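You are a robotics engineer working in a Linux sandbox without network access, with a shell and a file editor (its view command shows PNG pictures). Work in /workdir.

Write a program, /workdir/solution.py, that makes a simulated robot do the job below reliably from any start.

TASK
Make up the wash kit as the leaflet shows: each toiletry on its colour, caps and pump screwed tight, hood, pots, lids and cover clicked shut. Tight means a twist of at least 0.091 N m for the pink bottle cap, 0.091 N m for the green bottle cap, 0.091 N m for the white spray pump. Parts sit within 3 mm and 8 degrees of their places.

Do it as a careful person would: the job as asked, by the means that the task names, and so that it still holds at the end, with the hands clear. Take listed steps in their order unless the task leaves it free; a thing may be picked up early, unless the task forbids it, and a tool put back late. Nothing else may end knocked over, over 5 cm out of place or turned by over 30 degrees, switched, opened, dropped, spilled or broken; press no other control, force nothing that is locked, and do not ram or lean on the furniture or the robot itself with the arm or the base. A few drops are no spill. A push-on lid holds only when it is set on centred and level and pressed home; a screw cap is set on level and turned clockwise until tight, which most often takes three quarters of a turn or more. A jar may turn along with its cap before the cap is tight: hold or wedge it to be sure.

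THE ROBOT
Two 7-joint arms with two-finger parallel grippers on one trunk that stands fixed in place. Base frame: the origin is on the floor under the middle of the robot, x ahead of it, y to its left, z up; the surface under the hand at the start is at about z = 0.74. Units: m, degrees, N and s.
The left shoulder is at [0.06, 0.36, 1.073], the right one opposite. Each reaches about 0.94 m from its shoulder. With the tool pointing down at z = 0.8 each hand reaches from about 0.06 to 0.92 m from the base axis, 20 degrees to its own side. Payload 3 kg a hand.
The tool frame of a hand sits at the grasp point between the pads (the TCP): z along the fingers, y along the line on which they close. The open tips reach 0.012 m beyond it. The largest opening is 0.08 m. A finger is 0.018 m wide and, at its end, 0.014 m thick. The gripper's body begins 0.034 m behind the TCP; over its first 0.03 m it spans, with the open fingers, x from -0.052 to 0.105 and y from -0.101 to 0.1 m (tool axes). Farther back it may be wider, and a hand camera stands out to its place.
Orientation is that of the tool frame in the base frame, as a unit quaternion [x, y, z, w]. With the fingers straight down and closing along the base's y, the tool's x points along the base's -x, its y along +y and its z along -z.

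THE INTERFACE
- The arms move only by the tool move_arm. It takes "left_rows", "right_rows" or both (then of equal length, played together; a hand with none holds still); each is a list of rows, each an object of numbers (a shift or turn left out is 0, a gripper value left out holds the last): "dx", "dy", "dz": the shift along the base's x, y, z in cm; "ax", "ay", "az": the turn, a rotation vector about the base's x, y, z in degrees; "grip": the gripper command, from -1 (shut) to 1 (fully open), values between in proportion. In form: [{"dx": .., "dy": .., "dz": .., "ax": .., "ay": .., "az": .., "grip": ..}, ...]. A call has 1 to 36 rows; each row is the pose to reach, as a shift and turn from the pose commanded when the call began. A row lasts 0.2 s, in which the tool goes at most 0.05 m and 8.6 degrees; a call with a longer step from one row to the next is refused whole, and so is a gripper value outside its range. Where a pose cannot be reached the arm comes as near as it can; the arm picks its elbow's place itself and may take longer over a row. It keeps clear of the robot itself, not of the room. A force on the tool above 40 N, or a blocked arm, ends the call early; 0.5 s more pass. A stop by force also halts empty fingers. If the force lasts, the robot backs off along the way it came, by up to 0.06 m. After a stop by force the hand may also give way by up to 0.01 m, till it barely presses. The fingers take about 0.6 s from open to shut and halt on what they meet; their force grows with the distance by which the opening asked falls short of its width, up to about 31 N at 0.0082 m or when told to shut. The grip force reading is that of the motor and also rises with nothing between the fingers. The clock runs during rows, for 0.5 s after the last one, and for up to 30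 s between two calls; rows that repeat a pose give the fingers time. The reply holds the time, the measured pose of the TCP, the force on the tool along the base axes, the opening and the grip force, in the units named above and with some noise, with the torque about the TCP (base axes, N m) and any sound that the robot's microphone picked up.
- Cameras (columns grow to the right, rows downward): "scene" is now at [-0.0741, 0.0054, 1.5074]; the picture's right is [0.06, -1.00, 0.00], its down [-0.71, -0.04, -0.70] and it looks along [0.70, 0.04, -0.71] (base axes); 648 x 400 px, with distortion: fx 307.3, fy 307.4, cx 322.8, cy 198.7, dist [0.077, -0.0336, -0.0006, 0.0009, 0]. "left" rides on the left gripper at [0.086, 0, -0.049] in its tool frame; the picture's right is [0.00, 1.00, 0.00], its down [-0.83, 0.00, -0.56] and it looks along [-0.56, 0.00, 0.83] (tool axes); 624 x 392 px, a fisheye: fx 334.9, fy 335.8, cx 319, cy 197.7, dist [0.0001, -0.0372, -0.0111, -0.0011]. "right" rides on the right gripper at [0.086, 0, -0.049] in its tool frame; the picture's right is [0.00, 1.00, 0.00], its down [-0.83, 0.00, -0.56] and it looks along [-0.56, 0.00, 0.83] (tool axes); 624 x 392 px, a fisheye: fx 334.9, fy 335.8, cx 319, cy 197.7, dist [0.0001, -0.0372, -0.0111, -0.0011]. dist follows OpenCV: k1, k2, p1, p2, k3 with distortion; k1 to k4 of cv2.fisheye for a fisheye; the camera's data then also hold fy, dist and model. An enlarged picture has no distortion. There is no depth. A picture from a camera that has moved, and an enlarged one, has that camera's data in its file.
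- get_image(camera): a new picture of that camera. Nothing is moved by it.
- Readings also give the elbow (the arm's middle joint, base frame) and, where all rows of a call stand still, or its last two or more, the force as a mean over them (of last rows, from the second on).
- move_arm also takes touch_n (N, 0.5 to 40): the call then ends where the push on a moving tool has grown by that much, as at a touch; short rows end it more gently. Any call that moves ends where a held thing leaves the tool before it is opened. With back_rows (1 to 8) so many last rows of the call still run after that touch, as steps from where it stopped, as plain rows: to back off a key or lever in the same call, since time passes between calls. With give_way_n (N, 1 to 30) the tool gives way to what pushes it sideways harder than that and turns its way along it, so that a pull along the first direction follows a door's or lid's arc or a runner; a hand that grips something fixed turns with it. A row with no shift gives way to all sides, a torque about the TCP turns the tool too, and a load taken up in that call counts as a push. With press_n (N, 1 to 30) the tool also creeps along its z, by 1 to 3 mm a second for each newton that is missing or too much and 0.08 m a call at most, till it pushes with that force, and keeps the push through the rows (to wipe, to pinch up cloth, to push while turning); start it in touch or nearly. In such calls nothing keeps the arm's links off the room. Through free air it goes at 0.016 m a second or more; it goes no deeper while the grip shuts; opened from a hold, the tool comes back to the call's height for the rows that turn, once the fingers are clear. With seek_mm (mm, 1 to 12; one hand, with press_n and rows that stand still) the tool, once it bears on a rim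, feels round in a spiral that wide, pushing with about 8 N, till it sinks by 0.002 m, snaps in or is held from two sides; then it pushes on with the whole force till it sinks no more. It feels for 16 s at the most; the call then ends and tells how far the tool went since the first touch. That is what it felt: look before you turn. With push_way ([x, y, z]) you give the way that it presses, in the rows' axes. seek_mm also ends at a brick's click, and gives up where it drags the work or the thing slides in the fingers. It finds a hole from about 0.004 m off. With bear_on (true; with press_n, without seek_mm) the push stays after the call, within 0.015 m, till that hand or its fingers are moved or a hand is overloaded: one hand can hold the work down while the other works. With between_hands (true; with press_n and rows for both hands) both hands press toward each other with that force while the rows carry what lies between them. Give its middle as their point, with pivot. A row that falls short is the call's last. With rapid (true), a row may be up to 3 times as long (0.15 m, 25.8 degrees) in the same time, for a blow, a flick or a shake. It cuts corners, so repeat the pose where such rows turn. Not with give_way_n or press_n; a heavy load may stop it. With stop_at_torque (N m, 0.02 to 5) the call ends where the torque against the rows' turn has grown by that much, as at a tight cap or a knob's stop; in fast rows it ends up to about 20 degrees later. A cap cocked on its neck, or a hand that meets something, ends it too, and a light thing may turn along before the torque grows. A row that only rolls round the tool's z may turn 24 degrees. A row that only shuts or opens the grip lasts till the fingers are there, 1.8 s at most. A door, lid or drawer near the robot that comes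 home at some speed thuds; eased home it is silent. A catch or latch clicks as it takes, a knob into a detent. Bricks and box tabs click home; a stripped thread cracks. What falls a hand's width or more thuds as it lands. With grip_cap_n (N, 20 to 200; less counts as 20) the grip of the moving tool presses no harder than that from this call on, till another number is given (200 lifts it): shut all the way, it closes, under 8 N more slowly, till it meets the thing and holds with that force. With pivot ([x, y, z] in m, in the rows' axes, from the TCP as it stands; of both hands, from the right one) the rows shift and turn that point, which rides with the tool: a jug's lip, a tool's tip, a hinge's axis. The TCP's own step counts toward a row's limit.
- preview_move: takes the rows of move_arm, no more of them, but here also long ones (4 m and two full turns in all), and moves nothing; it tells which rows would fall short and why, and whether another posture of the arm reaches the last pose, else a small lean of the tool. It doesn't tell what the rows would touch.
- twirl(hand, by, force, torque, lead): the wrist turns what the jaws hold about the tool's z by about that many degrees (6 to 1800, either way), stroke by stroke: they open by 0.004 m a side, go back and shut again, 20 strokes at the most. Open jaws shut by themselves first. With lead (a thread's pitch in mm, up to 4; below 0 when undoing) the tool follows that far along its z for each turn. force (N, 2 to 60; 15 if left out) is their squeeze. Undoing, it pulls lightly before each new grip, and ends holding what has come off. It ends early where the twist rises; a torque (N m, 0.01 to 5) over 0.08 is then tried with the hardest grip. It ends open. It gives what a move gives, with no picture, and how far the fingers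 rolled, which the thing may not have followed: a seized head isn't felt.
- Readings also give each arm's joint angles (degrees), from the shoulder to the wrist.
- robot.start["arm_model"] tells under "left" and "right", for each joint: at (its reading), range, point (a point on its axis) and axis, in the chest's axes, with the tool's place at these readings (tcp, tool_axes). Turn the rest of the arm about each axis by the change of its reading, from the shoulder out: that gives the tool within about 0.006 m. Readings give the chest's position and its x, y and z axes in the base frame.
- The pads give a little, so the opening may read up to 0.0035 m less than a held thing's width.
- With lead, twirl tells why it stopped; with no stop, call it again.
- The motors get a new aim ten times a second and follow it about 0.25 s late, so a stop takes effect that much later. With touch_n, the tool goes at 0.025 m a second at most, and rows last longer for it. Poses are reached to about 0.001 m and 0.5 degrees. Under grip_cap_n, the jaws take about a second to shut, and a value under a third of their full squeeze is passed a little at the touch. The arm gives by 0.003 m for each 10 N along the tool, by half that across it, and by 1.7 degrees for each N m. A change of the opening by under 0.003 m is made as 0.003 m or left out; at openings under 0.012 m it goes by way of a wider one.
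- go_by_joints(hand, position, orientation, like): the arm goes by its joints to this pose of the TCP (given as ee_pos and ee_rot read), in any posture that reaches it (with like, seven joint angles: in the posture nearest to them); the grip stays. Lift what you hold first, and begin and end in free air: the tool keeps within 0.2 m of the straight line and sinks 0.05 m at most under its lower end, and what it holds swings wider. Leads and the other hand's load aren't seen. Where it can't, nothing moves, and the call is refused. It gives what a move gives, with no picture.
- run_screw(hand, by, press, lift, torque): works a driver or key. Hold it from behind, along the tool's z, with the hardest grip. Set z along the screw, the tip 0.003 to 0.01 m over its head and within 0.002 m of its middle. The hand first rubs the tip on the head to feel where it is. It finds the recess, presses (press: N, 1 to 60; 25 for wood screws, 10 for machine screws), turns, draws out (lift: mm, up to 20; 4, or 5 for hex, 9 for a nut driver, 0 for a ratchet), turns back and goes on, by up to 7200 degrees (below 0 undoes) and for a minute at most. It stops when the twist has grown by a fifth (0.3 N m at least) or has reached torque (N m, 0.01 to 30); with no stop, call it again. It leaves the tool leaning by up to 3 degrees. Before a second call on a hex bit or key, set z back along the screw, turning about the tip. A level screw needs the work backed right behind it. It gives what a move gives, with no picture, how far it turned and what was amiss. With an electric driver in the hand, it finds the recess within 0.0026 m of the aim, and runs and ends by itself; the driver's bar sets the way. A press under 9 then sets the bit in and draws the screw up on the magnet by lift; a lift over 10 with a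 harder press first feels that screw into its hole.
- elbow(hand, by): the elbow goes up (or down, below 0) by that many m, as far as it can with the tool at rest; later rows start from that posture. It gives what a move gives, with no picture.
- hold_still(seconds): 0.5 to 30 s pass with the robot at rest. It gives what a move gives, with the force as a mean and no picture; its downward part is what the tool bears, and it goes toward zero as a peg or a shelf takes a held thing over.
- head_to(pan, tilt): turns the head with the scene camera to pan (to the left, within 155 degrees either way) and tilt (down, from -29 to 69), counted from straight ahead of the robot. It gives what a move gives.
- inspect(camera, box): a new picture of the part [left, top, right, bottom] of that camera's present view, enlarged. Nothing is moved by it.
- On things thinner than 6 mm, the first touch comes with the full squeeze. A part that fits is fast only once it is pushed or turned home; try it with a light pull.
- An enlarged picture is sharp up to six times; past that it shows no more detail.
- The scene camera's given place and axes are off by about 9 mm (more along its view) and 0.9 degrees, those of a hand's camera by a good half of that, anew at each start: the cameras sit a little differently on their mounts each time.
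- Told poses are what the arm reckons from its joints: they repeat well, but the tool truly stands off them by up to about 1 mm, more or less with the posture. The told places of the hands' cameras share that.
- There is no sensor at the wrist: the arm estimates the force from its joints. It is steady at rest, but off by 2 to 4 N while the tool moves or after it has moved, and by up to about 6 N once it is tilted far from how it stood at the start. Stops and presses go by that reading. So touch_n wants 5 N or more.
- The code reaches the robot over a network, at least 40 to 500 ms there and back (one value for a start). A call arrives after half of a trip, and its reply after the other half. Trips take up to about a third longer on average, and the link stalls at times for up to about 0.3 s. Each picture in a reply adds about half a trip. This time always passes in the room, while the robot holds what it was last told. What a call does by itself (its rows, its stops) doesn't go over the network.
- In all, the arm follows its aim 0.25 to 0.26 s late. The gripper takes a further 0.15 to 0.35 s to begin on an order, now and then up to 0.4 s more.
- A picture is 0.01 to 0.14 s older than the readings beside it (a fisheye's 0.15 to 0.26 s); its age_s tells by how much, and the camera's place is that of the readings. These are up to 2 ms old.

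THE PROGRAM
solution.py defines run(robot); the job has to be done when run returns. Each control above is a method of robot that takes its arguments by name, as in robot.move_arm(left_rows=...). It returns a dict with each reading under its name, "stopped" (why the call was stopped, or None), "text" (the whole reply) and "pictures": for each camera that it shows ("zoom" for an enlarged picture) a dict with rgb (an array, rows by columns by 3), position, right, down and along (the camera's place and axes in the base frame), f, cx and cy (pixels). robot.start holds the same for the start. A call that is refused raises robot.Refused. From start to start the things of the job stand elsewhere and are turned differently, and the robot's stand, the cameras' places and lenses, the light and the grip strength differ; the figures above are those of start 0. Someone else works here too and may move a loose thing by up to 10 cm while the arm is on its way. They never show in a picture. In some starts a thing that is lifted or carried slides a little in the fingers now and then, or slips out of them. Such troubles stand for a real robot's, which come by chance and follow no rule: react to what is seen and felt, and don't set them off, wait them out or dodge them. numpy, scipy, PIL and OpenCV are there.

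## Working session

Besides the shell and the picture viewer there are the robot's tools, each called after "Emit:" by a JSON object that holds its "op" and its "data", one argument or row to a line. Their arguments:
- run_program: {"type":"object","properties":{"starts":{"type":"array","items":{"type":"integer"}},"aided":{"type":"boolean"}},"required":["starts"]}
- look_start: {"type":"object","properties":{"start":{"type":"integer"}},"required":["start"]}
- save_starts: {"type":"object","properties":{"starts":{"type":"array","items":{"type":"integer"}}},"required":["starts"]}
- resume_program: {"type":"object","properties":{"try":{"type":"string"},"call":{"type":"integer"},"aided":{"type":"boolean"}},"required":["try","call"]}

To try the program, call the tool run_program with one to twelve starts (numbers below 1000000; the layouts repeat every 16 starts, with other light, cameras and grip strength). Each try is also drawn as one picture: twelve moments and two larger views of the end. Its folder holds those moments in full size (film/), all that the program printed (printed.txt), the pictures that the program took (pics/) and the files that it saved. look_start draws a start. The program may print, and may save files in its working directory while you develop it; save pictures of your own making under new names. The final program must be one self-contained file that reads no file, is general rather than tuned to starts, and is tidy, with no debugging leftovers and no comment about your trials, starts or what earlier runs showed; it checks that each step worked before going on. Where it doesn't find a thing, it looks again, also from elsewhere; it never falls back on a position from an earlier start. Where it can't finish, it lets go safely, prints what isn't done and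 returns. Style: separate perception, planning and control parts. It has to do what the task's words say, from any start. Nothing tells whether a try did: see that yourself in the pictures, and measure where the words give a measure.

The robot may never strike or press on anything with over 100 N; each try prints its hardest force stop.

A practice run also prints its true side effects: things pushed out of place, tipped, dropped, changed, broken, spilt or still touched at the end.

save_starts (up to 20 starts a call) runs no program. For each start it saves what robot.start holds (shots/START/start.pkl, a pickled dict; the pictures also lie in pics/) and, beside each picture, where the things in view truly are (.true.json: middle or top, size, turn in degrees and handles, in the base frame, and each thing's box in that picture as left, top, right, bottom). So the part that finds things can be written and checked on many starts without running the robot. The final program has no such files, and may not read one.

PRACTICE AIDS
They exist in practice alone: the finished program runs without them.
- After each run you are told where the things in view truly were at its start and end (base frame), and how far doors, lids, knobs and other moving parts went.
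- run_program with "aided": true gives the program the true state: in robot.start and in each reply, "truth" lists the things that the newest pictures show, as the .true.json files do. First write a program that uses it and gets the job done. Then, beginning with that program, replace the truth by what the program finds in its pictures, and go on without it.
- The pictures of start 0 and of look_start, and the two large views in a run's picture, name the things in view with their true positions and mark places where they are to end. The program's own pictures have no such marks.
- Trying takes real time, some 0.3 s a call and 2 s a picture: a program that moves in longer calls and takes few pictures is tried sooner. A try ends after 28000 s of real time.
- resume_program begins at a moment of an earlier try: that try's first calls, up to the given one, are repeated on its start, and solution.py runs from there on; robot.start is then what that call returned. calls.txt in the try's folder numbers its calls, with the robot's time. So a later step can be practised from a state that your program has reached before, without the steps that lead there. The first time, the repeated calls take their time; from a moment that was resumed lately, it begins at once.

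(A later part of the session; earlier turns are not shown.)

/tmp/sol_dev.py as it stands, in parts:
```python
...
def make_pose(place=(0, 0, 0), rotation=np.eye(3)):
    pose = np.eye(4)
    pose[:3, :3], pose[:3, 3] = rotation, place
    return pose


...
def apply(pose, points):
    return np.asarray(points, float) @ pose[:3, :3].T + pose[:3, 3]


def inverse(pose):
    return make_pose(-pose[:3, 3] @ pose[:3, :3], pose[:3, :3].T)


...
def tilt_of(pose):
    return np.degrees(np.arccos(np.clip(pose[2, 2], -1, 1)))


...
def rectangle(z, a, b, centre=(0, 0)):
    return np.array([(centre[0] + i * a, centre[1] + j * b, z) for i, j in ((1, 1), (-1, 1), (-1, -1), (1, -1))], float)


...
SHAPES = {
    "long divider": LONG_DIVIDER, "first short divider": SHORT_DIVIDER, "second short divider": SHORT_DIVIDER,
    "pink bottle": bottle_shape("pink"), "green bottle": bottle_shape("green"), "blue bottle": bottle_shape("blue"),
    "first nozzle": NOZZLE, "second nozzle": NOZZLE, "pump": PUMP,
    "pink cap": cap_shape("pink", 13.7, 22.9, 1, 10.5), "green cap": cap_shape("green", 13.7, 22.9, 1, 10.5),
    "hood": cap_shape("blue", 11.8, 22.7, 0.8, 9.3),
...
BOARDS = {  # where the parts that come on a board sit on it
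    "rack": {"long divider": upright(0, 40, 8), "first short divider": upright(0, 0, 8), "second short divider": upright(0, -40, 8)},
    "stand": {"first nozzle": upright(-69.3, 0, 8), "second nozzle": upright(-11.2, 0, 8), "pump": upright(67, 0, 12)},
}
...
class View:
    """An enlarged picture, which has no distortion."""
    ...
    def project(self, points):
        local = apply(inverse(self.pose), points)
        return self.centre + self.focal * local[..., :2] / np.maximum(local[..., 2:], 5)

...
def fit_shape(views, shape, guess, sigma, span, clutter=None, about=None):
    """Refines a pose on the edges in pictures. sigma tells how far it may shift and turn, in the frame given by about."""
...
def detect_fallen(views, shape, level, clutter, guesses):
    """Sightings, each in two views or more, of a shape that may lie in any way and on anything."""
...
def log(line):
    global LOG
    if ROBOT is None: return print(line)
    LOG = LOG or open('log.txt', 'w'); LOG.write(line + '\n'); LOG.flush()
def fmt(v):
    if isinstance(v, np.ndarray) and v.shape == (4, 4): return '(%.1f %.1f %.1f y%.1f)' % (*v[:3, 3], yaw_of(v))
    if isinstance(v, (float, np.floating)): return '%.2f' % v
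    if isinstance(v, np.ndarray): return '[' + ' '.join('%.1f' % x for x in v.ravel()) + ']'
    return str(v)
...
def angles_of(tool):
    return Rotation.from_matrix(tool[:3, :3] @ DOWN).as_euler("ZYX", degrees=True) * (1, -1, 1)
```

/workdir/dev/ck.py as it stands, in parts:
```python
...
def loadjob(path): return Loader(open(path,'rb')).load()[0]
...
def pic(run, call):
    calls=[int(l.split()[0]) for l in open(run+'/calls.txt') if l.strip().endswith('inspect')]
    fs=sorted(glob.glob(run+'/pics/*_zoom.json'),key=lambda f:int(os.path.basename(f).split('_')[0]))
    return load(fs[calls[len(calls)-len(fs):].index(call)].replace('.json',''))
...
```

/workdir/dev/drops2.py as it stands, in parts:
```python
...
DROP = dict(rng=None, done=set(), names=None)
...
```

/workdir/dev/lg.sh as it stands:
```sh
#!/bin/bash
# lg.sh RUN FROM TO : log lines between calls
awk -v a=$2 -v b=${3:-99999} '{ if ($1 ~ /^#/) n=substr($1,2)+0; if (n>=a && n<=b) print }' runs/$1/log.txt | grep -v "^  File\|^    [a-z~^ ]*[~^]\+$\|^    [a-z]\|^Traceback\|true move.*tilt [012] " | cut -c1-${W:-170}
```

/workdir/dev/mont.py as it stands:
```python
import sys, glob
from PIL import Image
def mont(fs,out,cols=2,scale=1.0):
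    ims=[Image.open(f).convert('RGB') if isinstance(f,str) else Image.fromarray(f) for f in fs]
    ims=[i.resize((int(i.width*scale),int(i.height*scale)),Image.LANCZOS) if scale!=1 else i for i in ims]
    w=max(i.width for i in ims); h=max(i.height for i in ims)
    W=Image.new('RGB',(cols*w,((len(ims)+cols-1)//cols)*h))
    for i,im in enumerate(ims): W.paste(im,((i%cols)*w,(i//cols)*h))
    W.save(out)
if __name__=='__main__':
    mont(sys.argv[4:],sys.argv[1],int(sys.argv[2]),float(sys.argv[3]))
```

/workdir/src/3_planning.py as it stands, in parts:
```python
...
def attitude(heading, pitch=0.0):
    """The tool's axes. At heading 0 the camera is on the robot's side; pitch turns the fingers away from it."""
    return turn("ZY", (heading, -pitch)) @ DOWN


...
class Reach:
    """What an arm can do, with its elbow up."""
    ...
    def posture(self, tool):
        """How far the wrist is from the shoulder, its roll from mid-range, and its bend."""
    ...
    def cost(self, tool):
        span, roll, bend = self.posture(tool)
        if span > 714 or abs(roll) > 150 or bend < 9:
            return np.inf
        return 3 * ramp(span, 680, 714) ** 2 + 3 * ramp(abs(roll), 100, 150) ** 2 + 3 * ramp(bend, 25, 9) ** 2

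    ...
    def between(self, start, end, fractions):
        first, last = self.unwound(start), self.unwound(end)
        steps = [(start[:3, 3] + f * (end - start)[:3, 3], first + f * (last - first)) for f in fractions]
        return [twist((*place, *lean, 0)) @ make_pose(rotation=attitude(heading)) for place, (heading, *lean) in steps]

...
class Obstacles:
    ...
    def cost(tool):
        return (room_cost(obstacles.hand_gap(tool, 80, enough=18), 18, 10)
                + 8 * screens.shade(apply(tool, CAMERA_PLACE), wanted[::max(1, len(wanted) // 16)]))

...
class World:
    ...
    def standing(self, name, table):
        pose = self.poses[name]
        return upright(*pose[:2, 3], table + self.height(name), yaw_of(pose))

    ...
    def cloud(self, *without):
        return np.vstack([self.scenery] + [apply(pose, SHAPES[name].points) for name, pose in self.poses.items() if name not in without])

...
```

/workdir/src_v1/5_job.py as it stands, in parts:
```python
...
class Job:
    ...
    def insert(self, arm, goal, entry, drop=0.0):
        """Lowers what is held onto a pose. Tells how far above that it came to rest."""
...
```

```bash
cd /workdir; cat > dev/ev.sh <<'EOF'
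#!/bin/bash
# ev.sh RUN : the events of a run, repeats left out
grep "DROP\|RESCUED\|LOST\|TROUBLE\|identified\|passing\|righting\|laying\|drawing\|set aside\|stopped\|MOVED\|SLID" runs/$1/log.txt | awk '/DROP|TROUBLE|MOVED|SLID/{on=1} on' | sed 's/ | w.*//; s/ (left hand)//; s/; the commanded.*//' | awk '{k=$0; sub(/^#[0-9]+ /,"",k); if (k ~ /identified/) {k2=$2 $3 $4; if (k2==last) next; last=k2} else last=""; if (seen[k]++<2) print}' | cut -c1-${W:-150}
EOF
chmod +x dev/ev.sh; for s in 61 62 63; do echo "=== $s"; dev/ev.sh 044_start$s | head -75; done
```

```text
=== 61
#82 TROUBLE there is no way to take the second short divider
#87 set aside green bottle (698.1 222.8 739.5 y-90.0) (630.0 210.0 739.8 y-90.0)
DROP long divider row 6/22 at (820.3 180.3 779.6 y-85.3) gap to case 99
#123 TROUBLE the long divider is not where it was
#128   identified long divider (827.2 196.7 746.4 y94.3) 0.91 fallen ERR [-0.1 -1.0] -1
RESCUED long divider
DROP first short divider row 7/20 at (766.3 156.1 779.1 y-53.5) gap to case 70
#174 TROUBLE the first short divider is not where it was
#179   identified first short divider (762.1 145.4 751.2 y-57.2) 0.91 fallen ERR [-0.2 -1.8] -1
#197 TROUBLE there is no way to take the first short divider
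#200   drawing first short divider [30.0 -0.0 0.0] [-42.2 13.9] -3.38
#208   identified first short divider (759.6 145.3 741.5 y-54.2) 0.92 fallen ERR [0.9 -1.3] -0
#268 TROUBLE there is no way to take the first short divider
#271   drawing first short divider [30.0 -15.0 -0.0] [-29.2 4.6] -1.93
#279   identified first short divider (729.7 149.8 741.5 y-54.8) 0.93 fallen ERR [-0.0 -1.8] -1
#342   drawing first short divider [30.0 -0.0 0.0] [0.2 0.2] -2.12
#350   identified first short divider (730.1 149.4 741.5 y-54.4) 0.93 fallen ERR [0.3 -1.2] -0
#413   drawing first short divider [30.0 -0.0 0.0] [0.2 0.5] -2.60
#421   identified first short divider (730.2 149.4 741.4 y-54.6) 0.93 fallen ERR [0.5 -1.2] -1
#484   drawing first short divider [30.0 -0.0 0.0] [-0.2 0.4] -2.04
#492   identified first short divider (729.0 149.8 741.4 y-54.5) 0.93 fallen ERR [0.2 -1.7] -1
#555   drawing first short divider [30.0 -0.0 0.0] [1.0 0.1] -2.27
#563   identified first short divider (728.4 150.3 741.3 y-54.6) 0.93 fallen ERR [-0.3 -1.3] -1
    giver, pinch, meeting, taker, way = self.unhindered(name, [self.world.poses[name]], lambda parts: self.passing(name, parts))
LOST first short divider
DROP second short divider row 5/24 at (776.4 238.0 761.1 y-80.5) gap to case 116
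#624 TROUBLE the second short divider is not where it was
#627   identified second short divider (713.6 138.9 747.8 y-54.4) 0.61 rack ERR [-7.4 -7.1] -0
#655   passing left pinch [98.9 -11.9 3.3] [-8.5 -8.5 -45.6] [-41.8 13.0 9.6] taker [18.2 -17.4 47.8] [29.8 0.0 23.6] (0, 180)
#659 TROUBLE the fingers met something beside the second short divider
#669   identified second short divider (778.7 242.8 749.4 y98.0) 0.92 fallen ERR [0.2 -0.9] 0
#673   passing left pinch [98.1 -12.1 -0.3] [-8.5 -8.5 -45.6] [-41.8 13.0 9.6] taker [18.2 -17.4 47.8] [29.8 0.0 23.6] (0, 180)
#677 TROUBLE the fingers met something beside the second short divider
#687   identified second short divider (778.7 242.4 750.2 y98.4) 0.92 fallen ERR [0.2 -1.2] 0
#691   passing left pinch [98.9 -11.8 3.0] [-8.5 -8.5 -45.6] [-41.8 13.0 9.6] taker [18.2 -17.4 47.8] [29.8 0.0 23.6] (0, 180)
#705   identified second short divider (778.5 242.6 749.4 y98.4) 0.91 fallen ERR [-0.1 -1.1] 0
#709   passing left pinch [98.0 -11.8 -1.3] [-8.5 -8.5 -45.6] [-41.8 13.0 9.6] taker [18.2 -17.4 47.8] [29.8 0.0 23.6] (0, 180)
#723   identified second short divider (778.7 242.9 750.1 y98.1) 0.92 fallen ERR [0.1 -0.8] 0
#727   passing left pinch [98.6 -12.0 2.0] [-8.5 -8.5 -45.6] [-41.8 13.0 9.6] taker [18.2 -17.4 47.8] [29.8 0.0 23.6] (0, 180)
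#741   identified second short divider (778.6 242.8 750.2 y98.1) 0.92 fallen ERR [0.0 -0.9] 0
#745   passing left pinch [98.8 -12.0 3.1] [-8.5 -8.5 -45.6] [-41.8 13.0 9.6] taker [18.2 -17.4 47.8] [29.8 0.0 23.6] (0, 180)
#759   identified second short divider (778.6 242.6 750.9 y-81.5) 0.93 fallen ERR [0.0 -1.0] 1
#763   passing left pinch [99.1 -11.7 3.9] [-8.5 -8.5 -45.6] [41.8 -13.0 9.6] taker [18.2 -17.4 47.8] [-29.8 -0.0 23.6] (0, 0)
LOST second short divider
DROP pink bottle row 5/12 at (668.6 125.8 773.8 y-94.0) gap to case 21
#782 TROUBLE the pink bottle is not where it was
#785   identified pink bottle (671.0 120.1 739.8 y-90.0) 0.81 None ERR [-0.0 -1.9] 3
RESCUED pink bottle
DROP green bottle row 15/24 at (685.5 -1.2 817.5 y-90.4) gap to case -63
#826 TROUBLE the green bottle is not where it was
#832   identified green bottle (676.9 8.9 759.6 y103.4) 0.86 fallen ERR [-0.5 0.7] -147
#839 TROUBLE there is no way to take the green bottle
#842   drawing green bottle [-30.0 -0.0 0.0] [60.0 2.1] -2.62
#850 TROUBLE the green bottle is not where it was
#854   identified green bottle (674.7 11.0 759.4 y95.5) 0.83 fallen ERR [0.9 -1.7] -150
#860 TROUBLE there is no way to take the green bottle
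#863   drawing green bottle [-30.0 -0.0 0.0] [60.0 -1.0] -2.54
#875   identified green bottle (676.1 10.8 755.6 y96.2) 0.84 fallen ERR [0.6 -1.4] -142
#884   drawing green bottle [-30.0 -0.0 0.0] [60.0 -0.4] -2.17
#896   identified green bottle (677.1 11.2 756.9 y96.4) 0.84 fallen ERR [0.5 -1.0] -141
LOST green bottle
DROP blue bottle row 3/26 at (674.3 288.2 754.6 y-89.9) gap to case 183
#917 TROUBLE the blue bottle is not where it was
#920   identified blue bottle (671.6 285.8 739.6 y-90.0) 0.76 None ERR [-0.4 -1.2] 1
RESCUED blue bottle
DROP first nozzle row 5/24 at (689.9 -207.0 768.7 y9.3) gap to case 110
#963 TROUBLE the first nozzle is not where it was
#968   identified first nozzle (692.4 -208.7 750.4 y0.0) 0.92 fallen ERR [-0.7 0.2] 
RESCUED first nozzle
DROP pump row 6/28 at (684.0 -347.8 818.2 y24.2) gap to case 250
#1019 TROUBLE the pump is not where it was
#1022   identified pump (683.0 -349.3 751.2 y-96.8) 0.86 stand ERR [-1.0 0.7] 
RESCUED pump
=== 62
#131 TROUBLE there is no way to take the second short divider
#136 set aside blue bottle (689.7 289.2 739.5 y-90.0) (550.0 270.0 739.6 y-90.0)
DROP long divider row 21/27 at (723.5 8.4 778.6 y-86.9) gap to case -11
#174 TROUBLE the long divider is not where it was
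#179   identified long divider (770.6 3.1 739.2 y96.2) 0.90 fallen ERR [1.1 -0.8] -1
#245 TROUBLE there is no way to take the long divider
#248   drawing long divider [-30.0 15.0 -0.0] [-19.1 37.2] -2.77
#256   identified long divider (753.0 33.9 741.8 y96.9) 0.92 fallen ERR [-0.5 -0.9] -0
#316 TROUBLE there is no way to take the long divider
#319   drawing long divider [-30.0 -0.0 0.0] [-2.8 6.4] -2.93
#327   identified long divider (750.9 39.7 741.7 y97.0) 0.92 fallen ERR [0.4 -1.2] 0
#390   drawing long divider [-30.0 -0.0 0.0] [-0.8 -0.0] -2.50
#398   identified long divider (749.3 40.2 741.9 y96.6) 0.92 fallen ERR [-0.2 -0.7] -0
#461   drawing long divider [-30.0 -0.0 0.0] [0.2 -0.2] -2.08
#469   identified long divider (750.1 39.3 741.9 y96.9) 0.93 fallen ERR [-0.5 -1.6] -0
#532   drawing long divider [-30.0 -0.0 0.0] [-0.0 0.3] -2.71
#540   identified long divider (749.7 39.8 742.1 y97.1) 0.92 fallen ERR [0.2 -1.1] 0
#603   drawing long divider [-30.0 -0.0 0.0] [0.5 -0.4] -2.68
#611   identified long divider (751.2 39.7 741.7 y96.8) 0.92 fallen ERR [-0.3 -1.2] -0
    giver, pinch, meeting, taker, way = self.unhindered(name, [self.world.poses[name]], lambda parts: self.passing(name, parts))
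LOST long divider
DROP first short divider row 13/24 at (809.8 102.1 760.2 y-20.1) gap to case 47
#686 TROUBLE the first short divider is not where it was
#691   identified first short divider (813.1 102.5 741.0 y156.8) 0.90 fallen ERR [0.5 -0.3] -1
#757 TROUBLE there is no way to take the first short divider
#760   drawing first short divider [180.0 -15.0 0.0] [7.9 47.6] -4.41
#768   identified first short divider (821.7 147.1 741.8 y-23.9) 0.93 fallen ERR [-0.2 -0.7] 0
#792   passing left pinch [-23.8 -12.1 -0.3] [-28.5 -8.5 -45.6] [-41.8 13.0 9.6] taker [178.2 17.4 -47.8] [29.8 0.0 23.6] (0, 180)
RESCUED first short divider
DROP second short divider row 3/26 at (808.0 293.1 761.7 y-69.7) gap to case 186
#841 TROUBLE the second short divider is not where it was
#846   identified second short divider (764.4 269.7 741.6 y-69.1) 0.90 fallen ERR [0.3 -0.8] -1
#864 TROUBLE there is no way to take the second short divider
#867   drawing second short divider [-90.0 -0.0 0.0] [-34.3 0.4] -2.37
#875   identified second short divider (730.0 269.9 741.7 y-68.4) 0.93 fallen ERR [-0.1 -0.6] -0
#889   passing left pinch [111.4 -11.9 -0.9] [-8.5 -8.5 -45.6] [-41.2 -13.0 9.6] taker [-0.0 -0.0 45.0] [30.0 0.0 21.0] (0, 180)
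RESCUED second short divider
DROP pink bottle row 9/12 at (696.8 53.7 783.7 y-90.5) gap to case -52
#937 TROUBLE the pink bottle is not where it was
#942   identified pink bottle (697.0 53.7 743.1 y-0.0) 0.89 case ERR [1.0 -0.3] 90
RESCUED pink bottle
DROP green bottle row 15/27 at (751.9 37.2 811.7 y-92.2) gap to case 4
#964 TROUBLE the green bottle is not where it was
#1009 TROUBLE the green bottle is nowhere to be seen
#1011   MOVED green bottle
#1055 TROUBLE the green bottle is nowhere to be seen
#1057   MOVED green bottle
LOST green bottle
DROP blue bottle row 15/23 at (628.6 24.9 777.4 y-87.8) gap to case -39
#1300 TROUBLE the blue bottle is not where it was
#1306   identified blue bottle (636.8 32.4 760.9 y170.0) 0.82 fallen ERR [0.1 0.4] -121
#1313 TROUBLE there is no way to take the blue bottle
#1316   drawing blue bottle [-30.0 -0.0 0.0] [0.9 60.0] -4.05
#1324   identified blue bottle (635.5 82.4 785.3 y168.8) 0.74 fallen ERR [0.4 -0.5] 102
#1325   laying blue bottle left take [-98.7 29.7 2.5] put [-90.0 -0.0 0.0] tilts 119.66 90.00 [0.0 3.0 46.0] (710.0 182.7 759.6 y180.0) 0.00
      TRUE SLIDE blue bottle [-0.5 -0.1 0.4] tilt 91
#1341   identified blue bottle (709.8 182.4 758.5 y-179.5) 0.73 fallen ERR [0.5 -0.3] -180
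#1342   righting blue bottle left take [-89.5 28.6 0.0] put [-119.5 -60.0 0.0] tilts 88.60 0.00 [0.0 2.6 47.5] (710.0 220.0 739.6 y150.5) 0
#1359   identified blue bottle (709.5 218.6 740.1 y-0.0) 0.74 None ERR [0.5 -0.4] 114
LOST blue bottle
LOST first nozzle
=== 63
#81 TROUBLE there is no way to take the second short divider
#86 set aside blue bottle (657.9 320.1 739.2 y-90.0) (620.0 500.0 739.2 y-90.0)
DROP long divider row 5/24 at (822.6 261.0 779.8 y-95.2) gap to case 130
#121 TROUBLE the long divider is not where it was
#126   identified long divider (819.6 261.9 746.5 y88.2) 0.91 fallen ERR [0.4 -1.2] -1
#144 TROUBLE there is no way to take the long divider
#147   drawing long divider [0.0 -0.0 0.0] [-8.0 -59.5] -3.89
#155   identified long divider (832.7 228.3 750.2 y90.2) 0.72 fallen ERR [0.2 -27.8] -1
#169   passing left pinch [90.3 -12.2 0.1] [-8.5 -8.5 -45.6] [-58.8 13.0 9.6] taker [18.2 -17.4 47.8] [13.8 0.0 23.6] (0, 180)
RESCUED long divider
DROP first short divider row 11/25 at (809.6 143.2 765.1 y-59.5) gap to case 97
#205 TROUBLE the first short divider is not where it was
#210   identified first short divider (811.5 140.7 740.5 y-60.0) 0.91 fallen ERR [1.1 -2.0] 0
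#252 TROUBLE there is no way to take the first short divider
#255   drawing first short divider [-45.0 -0.0 0.0] [-41.2 18.9] -2.40
#263   identified first short divider (770.6 158.2 741.1 y-60.2) 0.93 fallen ERR [1.3 -1.5] -0
#323 TROUBLE there is no way to take the first short divider
#326   drawing first short divider [15.0 -0.0 0.0] [-0.5 2.1] -2.10
#334   identified first short divider (768.6 160.0 742.5 y-60.7) 0.93 fallen ERR [0.3 -0.7] -1
#397   drawing first short divider [15.0 -0.0 0.0] [0.9 0.4] -1.94
#405   identified first short divider (769.5 159.6 742.0 y119.5) 0.93 fallen ERR [1.2 -1.1] -0
#468   drawing first short divider [15.0 -0.0 0.0] [0.5 0.4] -2.79
#476   identified first short divider (770.1 161.0 742.1 y119.5) 0.93 fallen ERR [0.8 -1.6] -0
#539   drawing first short divider [30.0 -0.0 0.0] [-0.1 -0.8] -2.02
#547   identified first short divider (770.2 160.3 742.3 y119.4) 0.93 fallen ERR [0.9 -1.4] -1
#610   drawing first short divider [-45.0 -0.0 0.0] [0.0 -0.3] -2.88
#618   identified first short divider (770.8 160.1 742.0 y119.4) 0.93 fallen ERR [0.5 -1.6] -1
    giver, pinch, meeting, taker, way = self.unhindered(name, [self.world.poses[name]], lambda parts: self.passing(name, parts))
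LOST first short divider
DROP second short divider row 15/26 at (780.2 79.1 763.8 y-35.7) gap to case 23
#703 TROUBLE the second short divider is not where it was
#706   identified second short divider (774.5 69.9 739.1 y-33.4) 0.86 None ERR [0.5 -2.1] -0
RESCUED second short divider
DROP pink bottle row 10/13 at (696.9 53.6 783.8 y-90.0) gap to case -52
#748 TROUBLE the pink bottle is not where it was
#753   identified pink bottle (696.5 54.1 742.3 y-90.0) 0.89 case ERR [1.5 -1.9] -1
RESCUED pink bottle
DROP green bottle row 8/25 at (683.3 144.0 773.4 y-90.9) gap to case 39
#775 TROUBLE the green bottle is not where it was
#778   identified green bottle (687.5 138.0 739.0 y-90.0) 0.80 None ERR [0.5 -1.0] 3
RESCUED green bottle
DROP blue bottle row 5/38 at (638.6 448.8 753.2 y-85.3) gap to case 344
#819 TROUBLE the blue bottle is not where it was
#822   identified blue bottle (640.1 450.6 739.0 y-90.0) 0.75 None ERR [1.1 -1.4] -13
RESCUED blue bottle
DROP first nozzle row 9/23 at (690.5 -167.5 797.5 y16.4) gap to case 71
#866 TROUBLE the first nozzle is not where it was
#869   identified first nozzle (693.4 -173.1 739.6 y-90.0) 0.84 None ERR [0.4 -0.1] 
#876   righting first nozzle right take [-24.8 3.4 -1.4] put [-4.0 -44.0 0.0] tilts 63.37 16.00 [-1.2 6.8 12.9] (553.3 -130.2 741.5 y-104.0) 1.00
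      TRUE SLIDE first nozzle [-0.6 0.0 0.7] tilt 17
#892   identified first nozzle (555.3 -130.1 739.8 y0.0) 0.87 None ERR [0.3 -0.1] 
RESCUED first nozzle
DROP second nozzle row 20/26 at (714.8 -51.9 832.1 y122.9) gap to case -24
#930 TROUBLE the second nozzle is not where it was
#935   identified second nozzle (950.8 0.5 739.6 y-90.0) 0.78 None ERR [2.8 -0.5] 
#942 TROUBLE there is no way to take the second nozzle
#942 TROUBLE there is no way to get at the second nozzle
#942 TROUBLE there is no way to take the second nozzle
#942 TROUBLE there is no way to get at the second nozzle
LOST second nozzle
DROP pump row 23/31 at (692.9 -124.8 769.7 y29.5) gap to case 26
#958 TROUBLE the pump is not where it was
#963   identified pump (685.3 -165.9 779.4 y163.8) 0.92 fallen ERR [0.2 -0.8] 
#969   identified pump (684.7 -165.9 778.2 y163.2) 0.85 fallen ERR [-0.2 -0.7] 
#972   laying pump right take [74.1 13.6 -0.5] put [-180.0 14.0 0.0] tilts 112.39 112.00 [0.0 6.5 56.3] (664.8 -140.0 777.9 y-90.0) 0.00
      TRUE SLIDE pump [-0.4 -1.5 -0.3] tilt 111
#989   identified pump (663.7 -140.1 776.2 y-91.4) 0.80 fallen ERR [0.5 -0.4] 
#992   righting pump right take [178.9 -50.9 -2.7] put [120.2 60.0 0.0] tilts 110.96 0.00 [0.0 9.4 60.7] (695.2 -53.6 753.5 y-149.8) 8.20
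#999 TROUBLE the right hand fell short
#1013   righting pump right take [178.9 -50.9 -2.7] put [120.2 60.0 0.0] tilts 110.96 0.00 [0.0 9.4 60.7] (694.3 -53.5 753.3 y-149.8) 8.38
#1020 TROUBLE the right hand fell short
#1034   righting pump right take [178.9 -50.9 -2.7] put [120.2 60.0 0.0] tilts 110.96 0.00 [0.0 9.4 60.7] (695.5 -53.6 753.5 y-149.8) 8.18
#1055   righting pump right take [178.9 -50.9 -2.7] put [120.2 60.0 0.0] tilts 110.96 0.00 [0.0 9.4 60.7] (695.0 -53.6 753.5 y-149.8) 8.17
#1076   righting pump right take [178.9 -50.9 -2.7] put [120.2 60.0 0.0] tilts 110.96 0.00 [0.0 9.4 60.7] (694.9 -53.2 753.4 y-149.8) 8.32
#1092   righting pump right take [178.9 -50.9 -2.7] put [120.2 60.0 0.0] tilts 110.96 0.00 [0.0 9.4 60.7] (694.9 -53.6 753.5 y-149.8) 8.23
```

```bash
cd /workdir; grep "preview" runs/044_start60/log.txt | sed -n '1,4p;80,84p' | cut -c1-520; grep -h "preview" runs/044_start6*/log.txt | sed 's/preview #[0-9]* //; s/[0-9.-]\+/N/g' | sort | uniq -c | sort -rn | head -8 | cut -c1-500
```

```text
      preview #123 right hand would fall short: row 2, 3, 4, 5, 6, 7, 8 (row 2: the arm would meet the other arm; short by 0.071 m and 0.0 degrees; another posture of the arm reaches the last pose)
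      preview #125 right hand would fall short: row 2, 3, 4, 5, 6, 7, 8 (row 2: the arm would meet the other arm; short by 0.075 m and 0.0 degrees; no clear posture reaches the last pose from here; it does with the tool turned by [15.0, 1.0, 0.0] degrees about the base axes)
      preview #127 right hand would fall short: row 3, 4, 5, 6, 7, 8, 9 (row 3: the arm would meet the other arm; short by 0.064 m and 0.0 degrees; another posture of the arm reaches the last pose)
      preview #129 right hand would fall short: row 3, 4, 5, 6, 7, 8 (row 3: the arm would meet the other arm; short by 0.08 m and 0.0 degrees; another posture of the arm reaches the last pose)
      preview #268 right hand would fall short: row 3, 4, 5, 6, 7, 8, 9 (row 3: the arm would meet the other arm; short by 0.066 m and 0.0 degrees; no clear posture reaches the last pose from here; it does with the tool turned by [15.0, 1.0, 0.0] degrees about the base axes)
      preview #270 right hand would fall short: row 2, 3, 4, 5, 6, 7, 8, 9 (row 2: the arm would meet the other arm; short by 0.004 m and 1.0 degrees; no clear posture reaches the last pose from here; it does with the tool turned by [15.0, 1.0, 0.0] degrees about the base axes)
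      preview #272 right hand would fall short: row 2, 3, 4, 5, 6, 7, 8 (row 2: the arm would meet the other arm; short by 0.067 m and 0.0 degrees; no clear posture reaches the last pose from here; it does with the tool turned by [11.0, -9.0, 3.0] degrees about the base axes)
      preview #274 right hand would fall short: row 2, 3, 4, 5, 6, 7, 8 (row 2: the arm would meet the other arm; short by 0.067 m and 0.0 degrees; no clear posture reaches the last pose from here; it does with the tool turned by [11.0, -9.0, 3.0] degrees about the base axes)
      preview #276 right hand would fall short: row 3, 4, 5, 6, 7, 8, 9 (row 3: the arm would meet the other arm; short by 0.074 m and 0.0 degrees; another posture of the arm reaches the last pose)
    105       right hand would fall short: row N, N, N, N, N, N (row N: the arm would meet the other arm; short by N m and N degrees; no clear posture reaches the last pose from here; it does with the tool turned by [N, N, N] degrees about the base axes)
    104       right hand would fall short: row N, N, N, N, N, N, N, N (row N: the arm would meet the other arm; short by N m and N degrees; no clear posture reaches the last pose from here)
     92       right hand would fall short: row N, N, N, N, N, N, N, N, N (row N: the arm would meet the other arm; short by N m and N degrees; another posture of the arm reaches the last pose)
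     86       right hand would fall short: row N, N, N, N, N, N, N, N (row N: the arm would meet the other arm; short by N m and N degrees; no clear posture reaches the last pose from here; it does with the tool turned by [N, N, N] degrees about the base axes)
     85       right hand would fall short: row N, N, N, N (row N: the arm would meet the other arm; short by N m and N degrees; no clear posture reaches the last pose from here; it does with the tool turned by [N, N, N] degrees about the base axes)
     80       right hand would fall short: row N, N, N, N, N, N, N, N (row N: joint N, N at its end (N is at the shoulder); short by N m and N degrees; no clear posture reaches the last pose from here)
     80       right hand would fall short: row N, N, N, N, N, N, N (row N: the arm would meet the other arm; short by N m and N degrees; no clear posture reaches the last pose from here; it does with the tool turned by [N, N, N] degrees about the base axes)
     60       right hand would fall short: row N, N, N (row N: the arm would meet the other arm; short by N m and N degrees; no clear posture reaches the last pose from here; it does with the tool turned by [N, N, N] degrees about the base axes)
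```

```bash
cd /workdir; W=170 dev/lg.sh 044_start60 357 376 | cut -c1-170; ls runs/044_start60/fit03[67]*.jpg | head -20; ls runs/044_start61/fit06[56]*.jpg; W=260 dev/lg.sh 044_start63 989 1001
```

```text
#357 TROUBLE the first short divider is not where it was | w12.0 f[-0.1 1.9 0.6] 
#360   search first short divider
#360     option 0.86 0.86 (782.7 191.5 739.2 y-83.6) 0.00 rack
#360   identified first short divider (782.6 191.4 747.3 y-83.7) 0.86 rack ERR [3.6 -0.6] 0
#366   examine first short divider
#366   examine first short divider
#366   examine first short divider
#368   look over
#368     still case 0.87
#368     still pink bottle 0.87
#368     still green bottle 0.80
#368     still soap holder 0.87
#368     still orange pot 0.87
#368     still soap 0.87
#368     still soap lid 0.87
#368     still second short divider 0.87
#370   saw case (734.8 -40.1 739.3 y-85.2) 1.00 moved [0.3 -0.3 0.1] 0.00 ERR [-0.2 -1.1] -0
#372   saw first short divider (782.2 193.1 747.2 y-83.7) 0.93 moved [-0.5 1.6 0.0] 0.02 ERR [3.2 1.1] 0
#373   plan first short divider left 2.94 take [-83.7 15.0 0.0] put [4.8 15.0 -0.0] at [15.3 0.0 22.9] drop 0.00
#375   saw first short divider (781.3 193.3 747.2 y-86.7) 0.27 moved [-1.4 0.1 0.1] -3.00 ERR [2.3 1.3] -3
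#375 TROUBLE the first short divider is not where it was | w19.2 f[-0.7 -0.3 1.7] 
runs/044_start60/fit0360.jpg
runs/044_start60/fit0366.jpg
runs/044_start60/fit0368.jpg
runs/044_start60/fit0370c.jpg
runs/044_start60/fit0372.jpg
runs/044_start60/fit0375.jpg
runs/044_start60/fit0377.jpg
runs/044_start61/fit0651.jpg
runs/044_start61/fit0661.jpg
runs/044_start61/fit0663c.jpg
runs/044_start61/fit0669.jpg
#989   examine pump
#989   examine pump
#989   examine pump
#989     option 0.80 0.80 (663.7 -140.1 776.2 y-91.4) 110.96 fallen
#989     option 0.80 0.80 (663.8 -140.1 776.2 y-91.5) 110.95 fallen
#989     option 0.80 0.80 (663.8 -140.2 776.2 y-90.6) 110.93 fallen
#989     option 0.80 0.80 (663.8 -140.2 776.3 y-88.0) 111.05 fallen
#989   identified pump (663.7 -140.1 776.2 y-91.4) 0.80 fallen ERR [0.5 -0.4] 
#991   saw blue bottle (695.2 -53.6 744.0 y-89.8) 1.00 moved [0.1 -0.3 0.4] -0.00 ERR [-0.8 -0.6] 2
#992   righting pump right take [178.9 -50.9 -2.7] put [120.2 60.0 0.0] tilts 110.96 0.00 [0.0 9.4 60.7] (695.2 -53.6 753.5 y-149.8) 8.20
#996   took pump error [0.4 0.2 -0.1] 19.80 j[-150   25   -1] m[490  31  30] | w26.4 f[1.5 0.4 -0.4] 
#997   in hand pump 0.70 [1.0 -0.3 1.2] [0.0 0.0 -0.0]
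      true move white spray pump [623.0 -141.0 762.0] -> [659.0 -122.0 821.0] tilt 46 yaw 164.0
#999 TROUBLE the right hand fell short | w26.4 f[0.2 -0.2 -2.8] 
      true move white spray pump [662.0 -120.0 823.0] -> [677.0 -130.0 875.0] tilt 95 yaw -100.0
      true move white spray pump [677.0 -130.0 875.0] -> [619.0 -126.0 817.0] tilt 38 yaw 163.0
      true move white spray pump [619.0 -126.0 817.0] -> [622.0 -143.0 819.0] tilt 43 yaw -150.0
      true move white spray pump [622.0 -143.0 819.0] -> [622.0 -141.0 842.0] tilt 112 yaw -151.0
      true move white spray pump [622.0 -140.0 842.0] -> [622.0 -140.0 762.0] tilt 112 yaw -150.0
```

```bash
cd /workdir; python3 dev/mont.py /tmp/m.png 3 0.7 runs/044_start60/fit0366.jpg runs/044_start60/fit0372.jpg runs/044_start60/fit0375.jpg runs/044_start61/fit0651.jpg runs/044_start60/fit1467.jpg runs/044_start61/fit0838.jpg; grep -n "^99[6-9] \|^100[01] " runs/044_start63/calls.txt | cut -c1-300; W=200 dev/lg.sh 044_start61 655 660
```

```text
996:996 1427.7 s move_arm
997:997 1427.8 s inspect
998:998 1438.6 s move_arm
999:999 1439.8 s move_arm
1000:1000 1449.8 s move_arm
1001:1001 1457.9 s move_arm
#655   passing left pinch [98.9 -11.9 3.3] [-8.5 -8.5 -45.6] [-41.8 13.0 9.6] taker [18.2 -17.4 47.8] [29.8 0.0 23.6] (0, 180)
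#659   met [0.3 -0.7 7.9] | w32.8 f[-1.2 1.9 1.1] touch
#659 TROUBLE the fingers met something beside the second short divider | w32.8 f[-1.2 1.9 1.1] touchTraceback (most recent call last):
  File "/workdir/dev/mont.py", line 11, in <module>
    mont(sys.argv[4:],sys.argv[1],int(sys.argv[2]),float(sys.argv[3]))
    ~~~~^^^^^^^^^^^^^^^^^^^^^^^^^^^^^^^^^^^^^^^^^^^^^^^^^^^^^^^^^^^^^^
  File "/workdir/dev/mont.py", line 4, in mont
    ims=[Image.open(f).convert('RGB') if isinstance(f,str) else Image.fromarray(f) for f in fs]
         ~~~~~~~~~~^^^
    fp = builtins.open(filename, "rb")
FileNotFoundError: [Errno 2] No such file or directory: 'runs/044_start61/fit0838.jpg'
```

View /tmp/m.png

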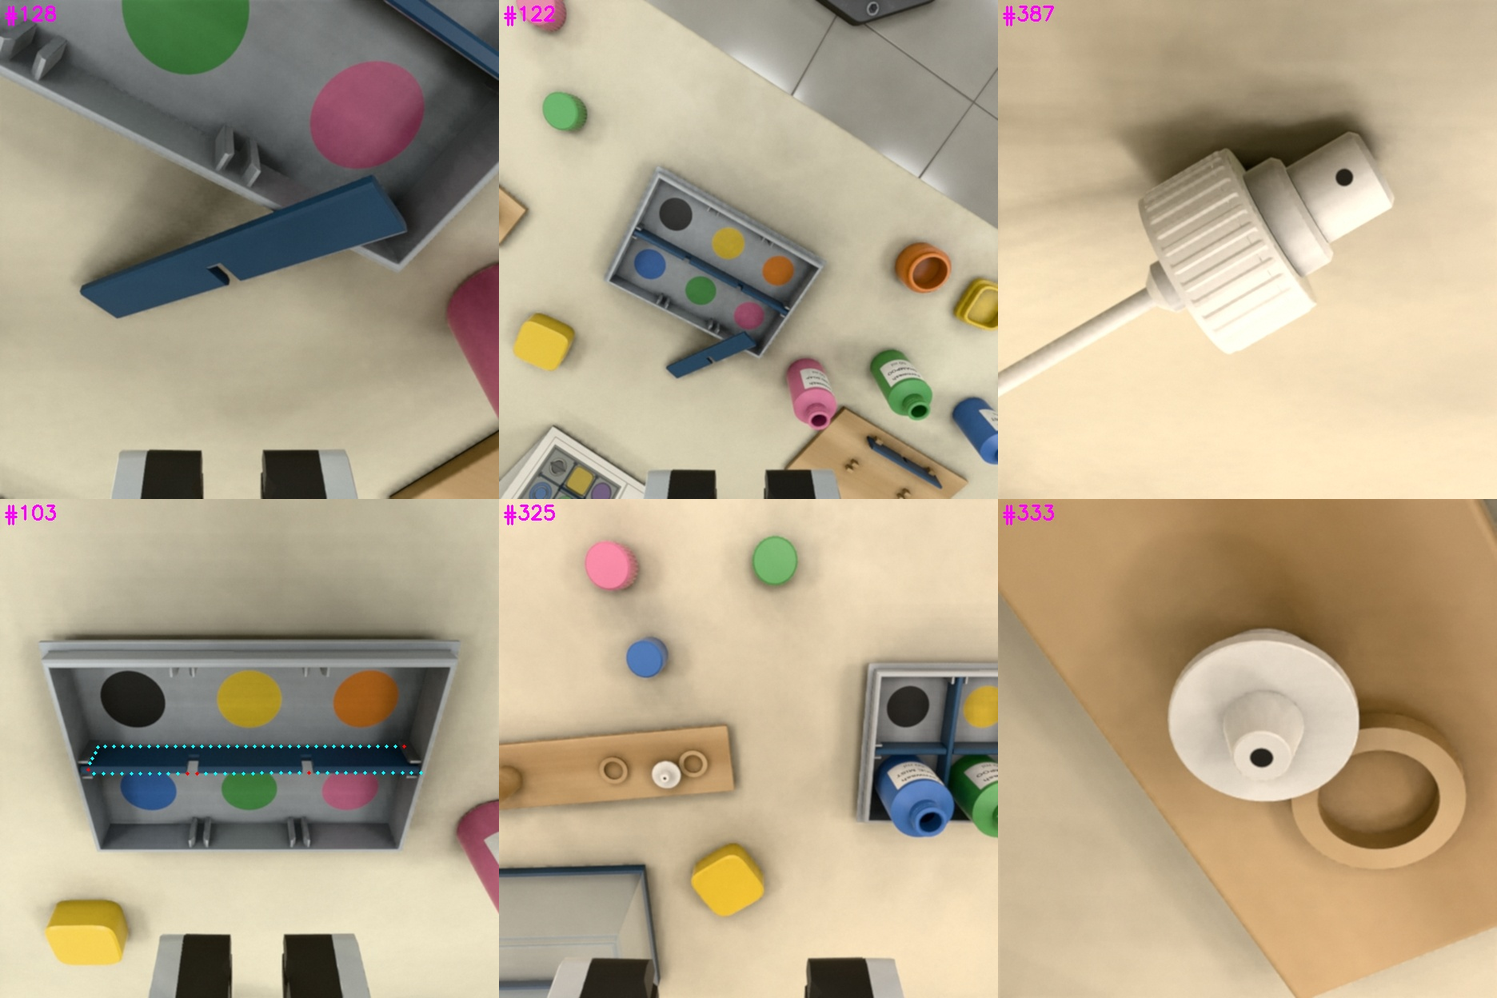

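```bash
cd /workdir; python3 dev/mont.py /tmp/m1.png 3 0.7 runs/044_start60/fit0366.jpg runs/044_start60/fit0372.jpg runs/044_start60/fit0375.jpg runs/044_start61/fit0651.jpg runs/044_start60/fit1467.jpg runs/044_start61/fit0669.jpg
```

```text
(no output)
```

View /tmp/m1.png

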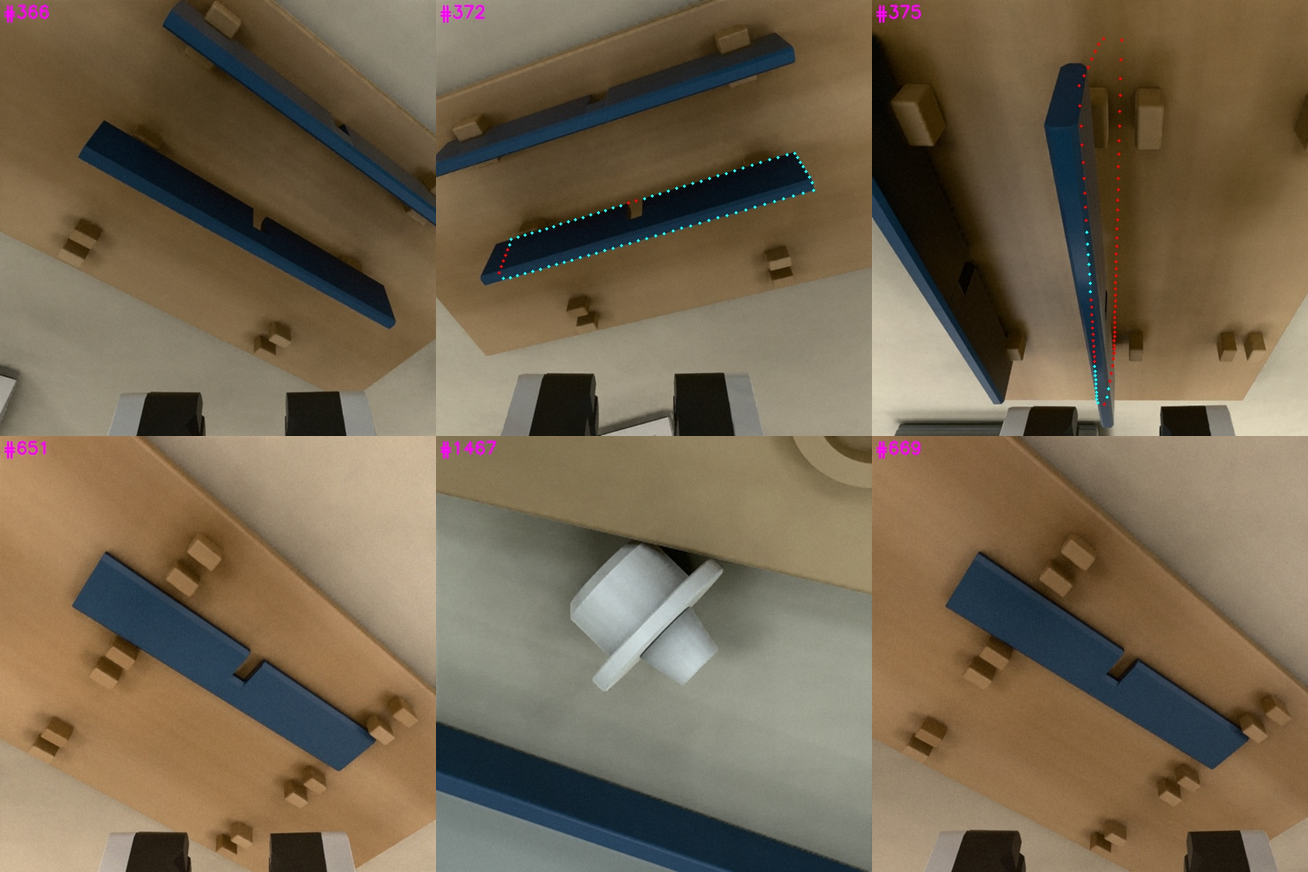

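```bash
cd /workdir; cat > /tmp/t1.py <<'EOF'
import sys; sys.path.insert(0,'/workdir/dev')
from ck import *
r=Reach(-1)
def P(p,h,pi,ro=0): return make_pose(p, attitude(h,pi))
a=P((607,-141,790),178.9,-50.9); b=P((697,-50,910),120.2,60)
for t in r.between(a,b,np.linspace(0,1,11)): print(np.round(angles_of(t)), np.round(r.posture(t)), np.round(r.cost(t),1))
job=loadjob('runs/044_start60/ck03.pkl'); w=job.world; arm=job.crew.left
views=[View(pic('runs/044_start60',c),arm.camera) for c in (362,364,366)]
name='first short divider'; sh=SHAPES[name]
for s in sorted(detect_fallen(views,sh,arm.table,w.cloud('cover',name),[w.poses[name]]),key=lambda s:-s.merit)[:3]: print(fmt(s.pose),tilt_of(s.pose),s.support)
s=fit_shape(views,sh,w.standing(name,arm.table),standing(sh,2),3,w.cloud('cover',name)); print('seated',fmt(s.pose),tilt_of(s.pose),s.support)
rack=w.poses['second short divider']@inverse(BOARDS['rack']['second short divider']); print(fmt(rack),fmt(w.poses['rack']))
ims=[]
for v in views+[View(pic('runs/044_start60',375),arm.camera)]:
    im=v.picture['rgb'].copy()
    for x,y,s in itertools.product((-36,36),(-40,0,40),(-4.6,4.6)):
        for z in (8,16):
            cv2.polylines(im,[np.rint(v.project(apply(rack,rectangle(z,2.5,2,(x,y+s))))).astype(np.int32)],True,(0,255,0) if z>8 else (255,0,0),1)
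    ims.append(im)
mont(ims,'/tmp/m2.png',2,1.0)
EOF
python3 /tmp/t1.py
```

```text
[179. -51.   0.] [485.  24.  29.] 0.0
[169. -42. -12.] [512.  28.  15.] 1.2
[162. -31. -19.] [488.  47.  11.] 2.2
[157. -20. -24.] [465. 125.   9.] 3.6
[154.  -8. -26.] [ 505. -141.   10.] 4.6
[150.   4. -27.] [ 521. -128.   23.] 1.0
[147.  16. -27.] [ 547. -119.   37.] 0.4
[144.  28. -25.] [ 576. -110.   50.] 0.1
[139.  39. -21.] [ 607. -101.   63.] 0.0
[132.  50. -13.] [638. -92.  75.] 0.0
[120.  60.  -0.] [669. -82.  87.] 0.0
(779.0 191.3 753.5 y-83.6) 0.37180320152550245 0.793355461529323
(781.0 182.9 751.5 y97.5) 1.963506151666415 0.6936254637581961
seated (792.7 197.1 747.2 y-82.7) 0.5900627613372177 0.25322866439819336
(789.4 195.8 739.3 y-81.9) (789.9 195.1 738.9 y-82.1)
```

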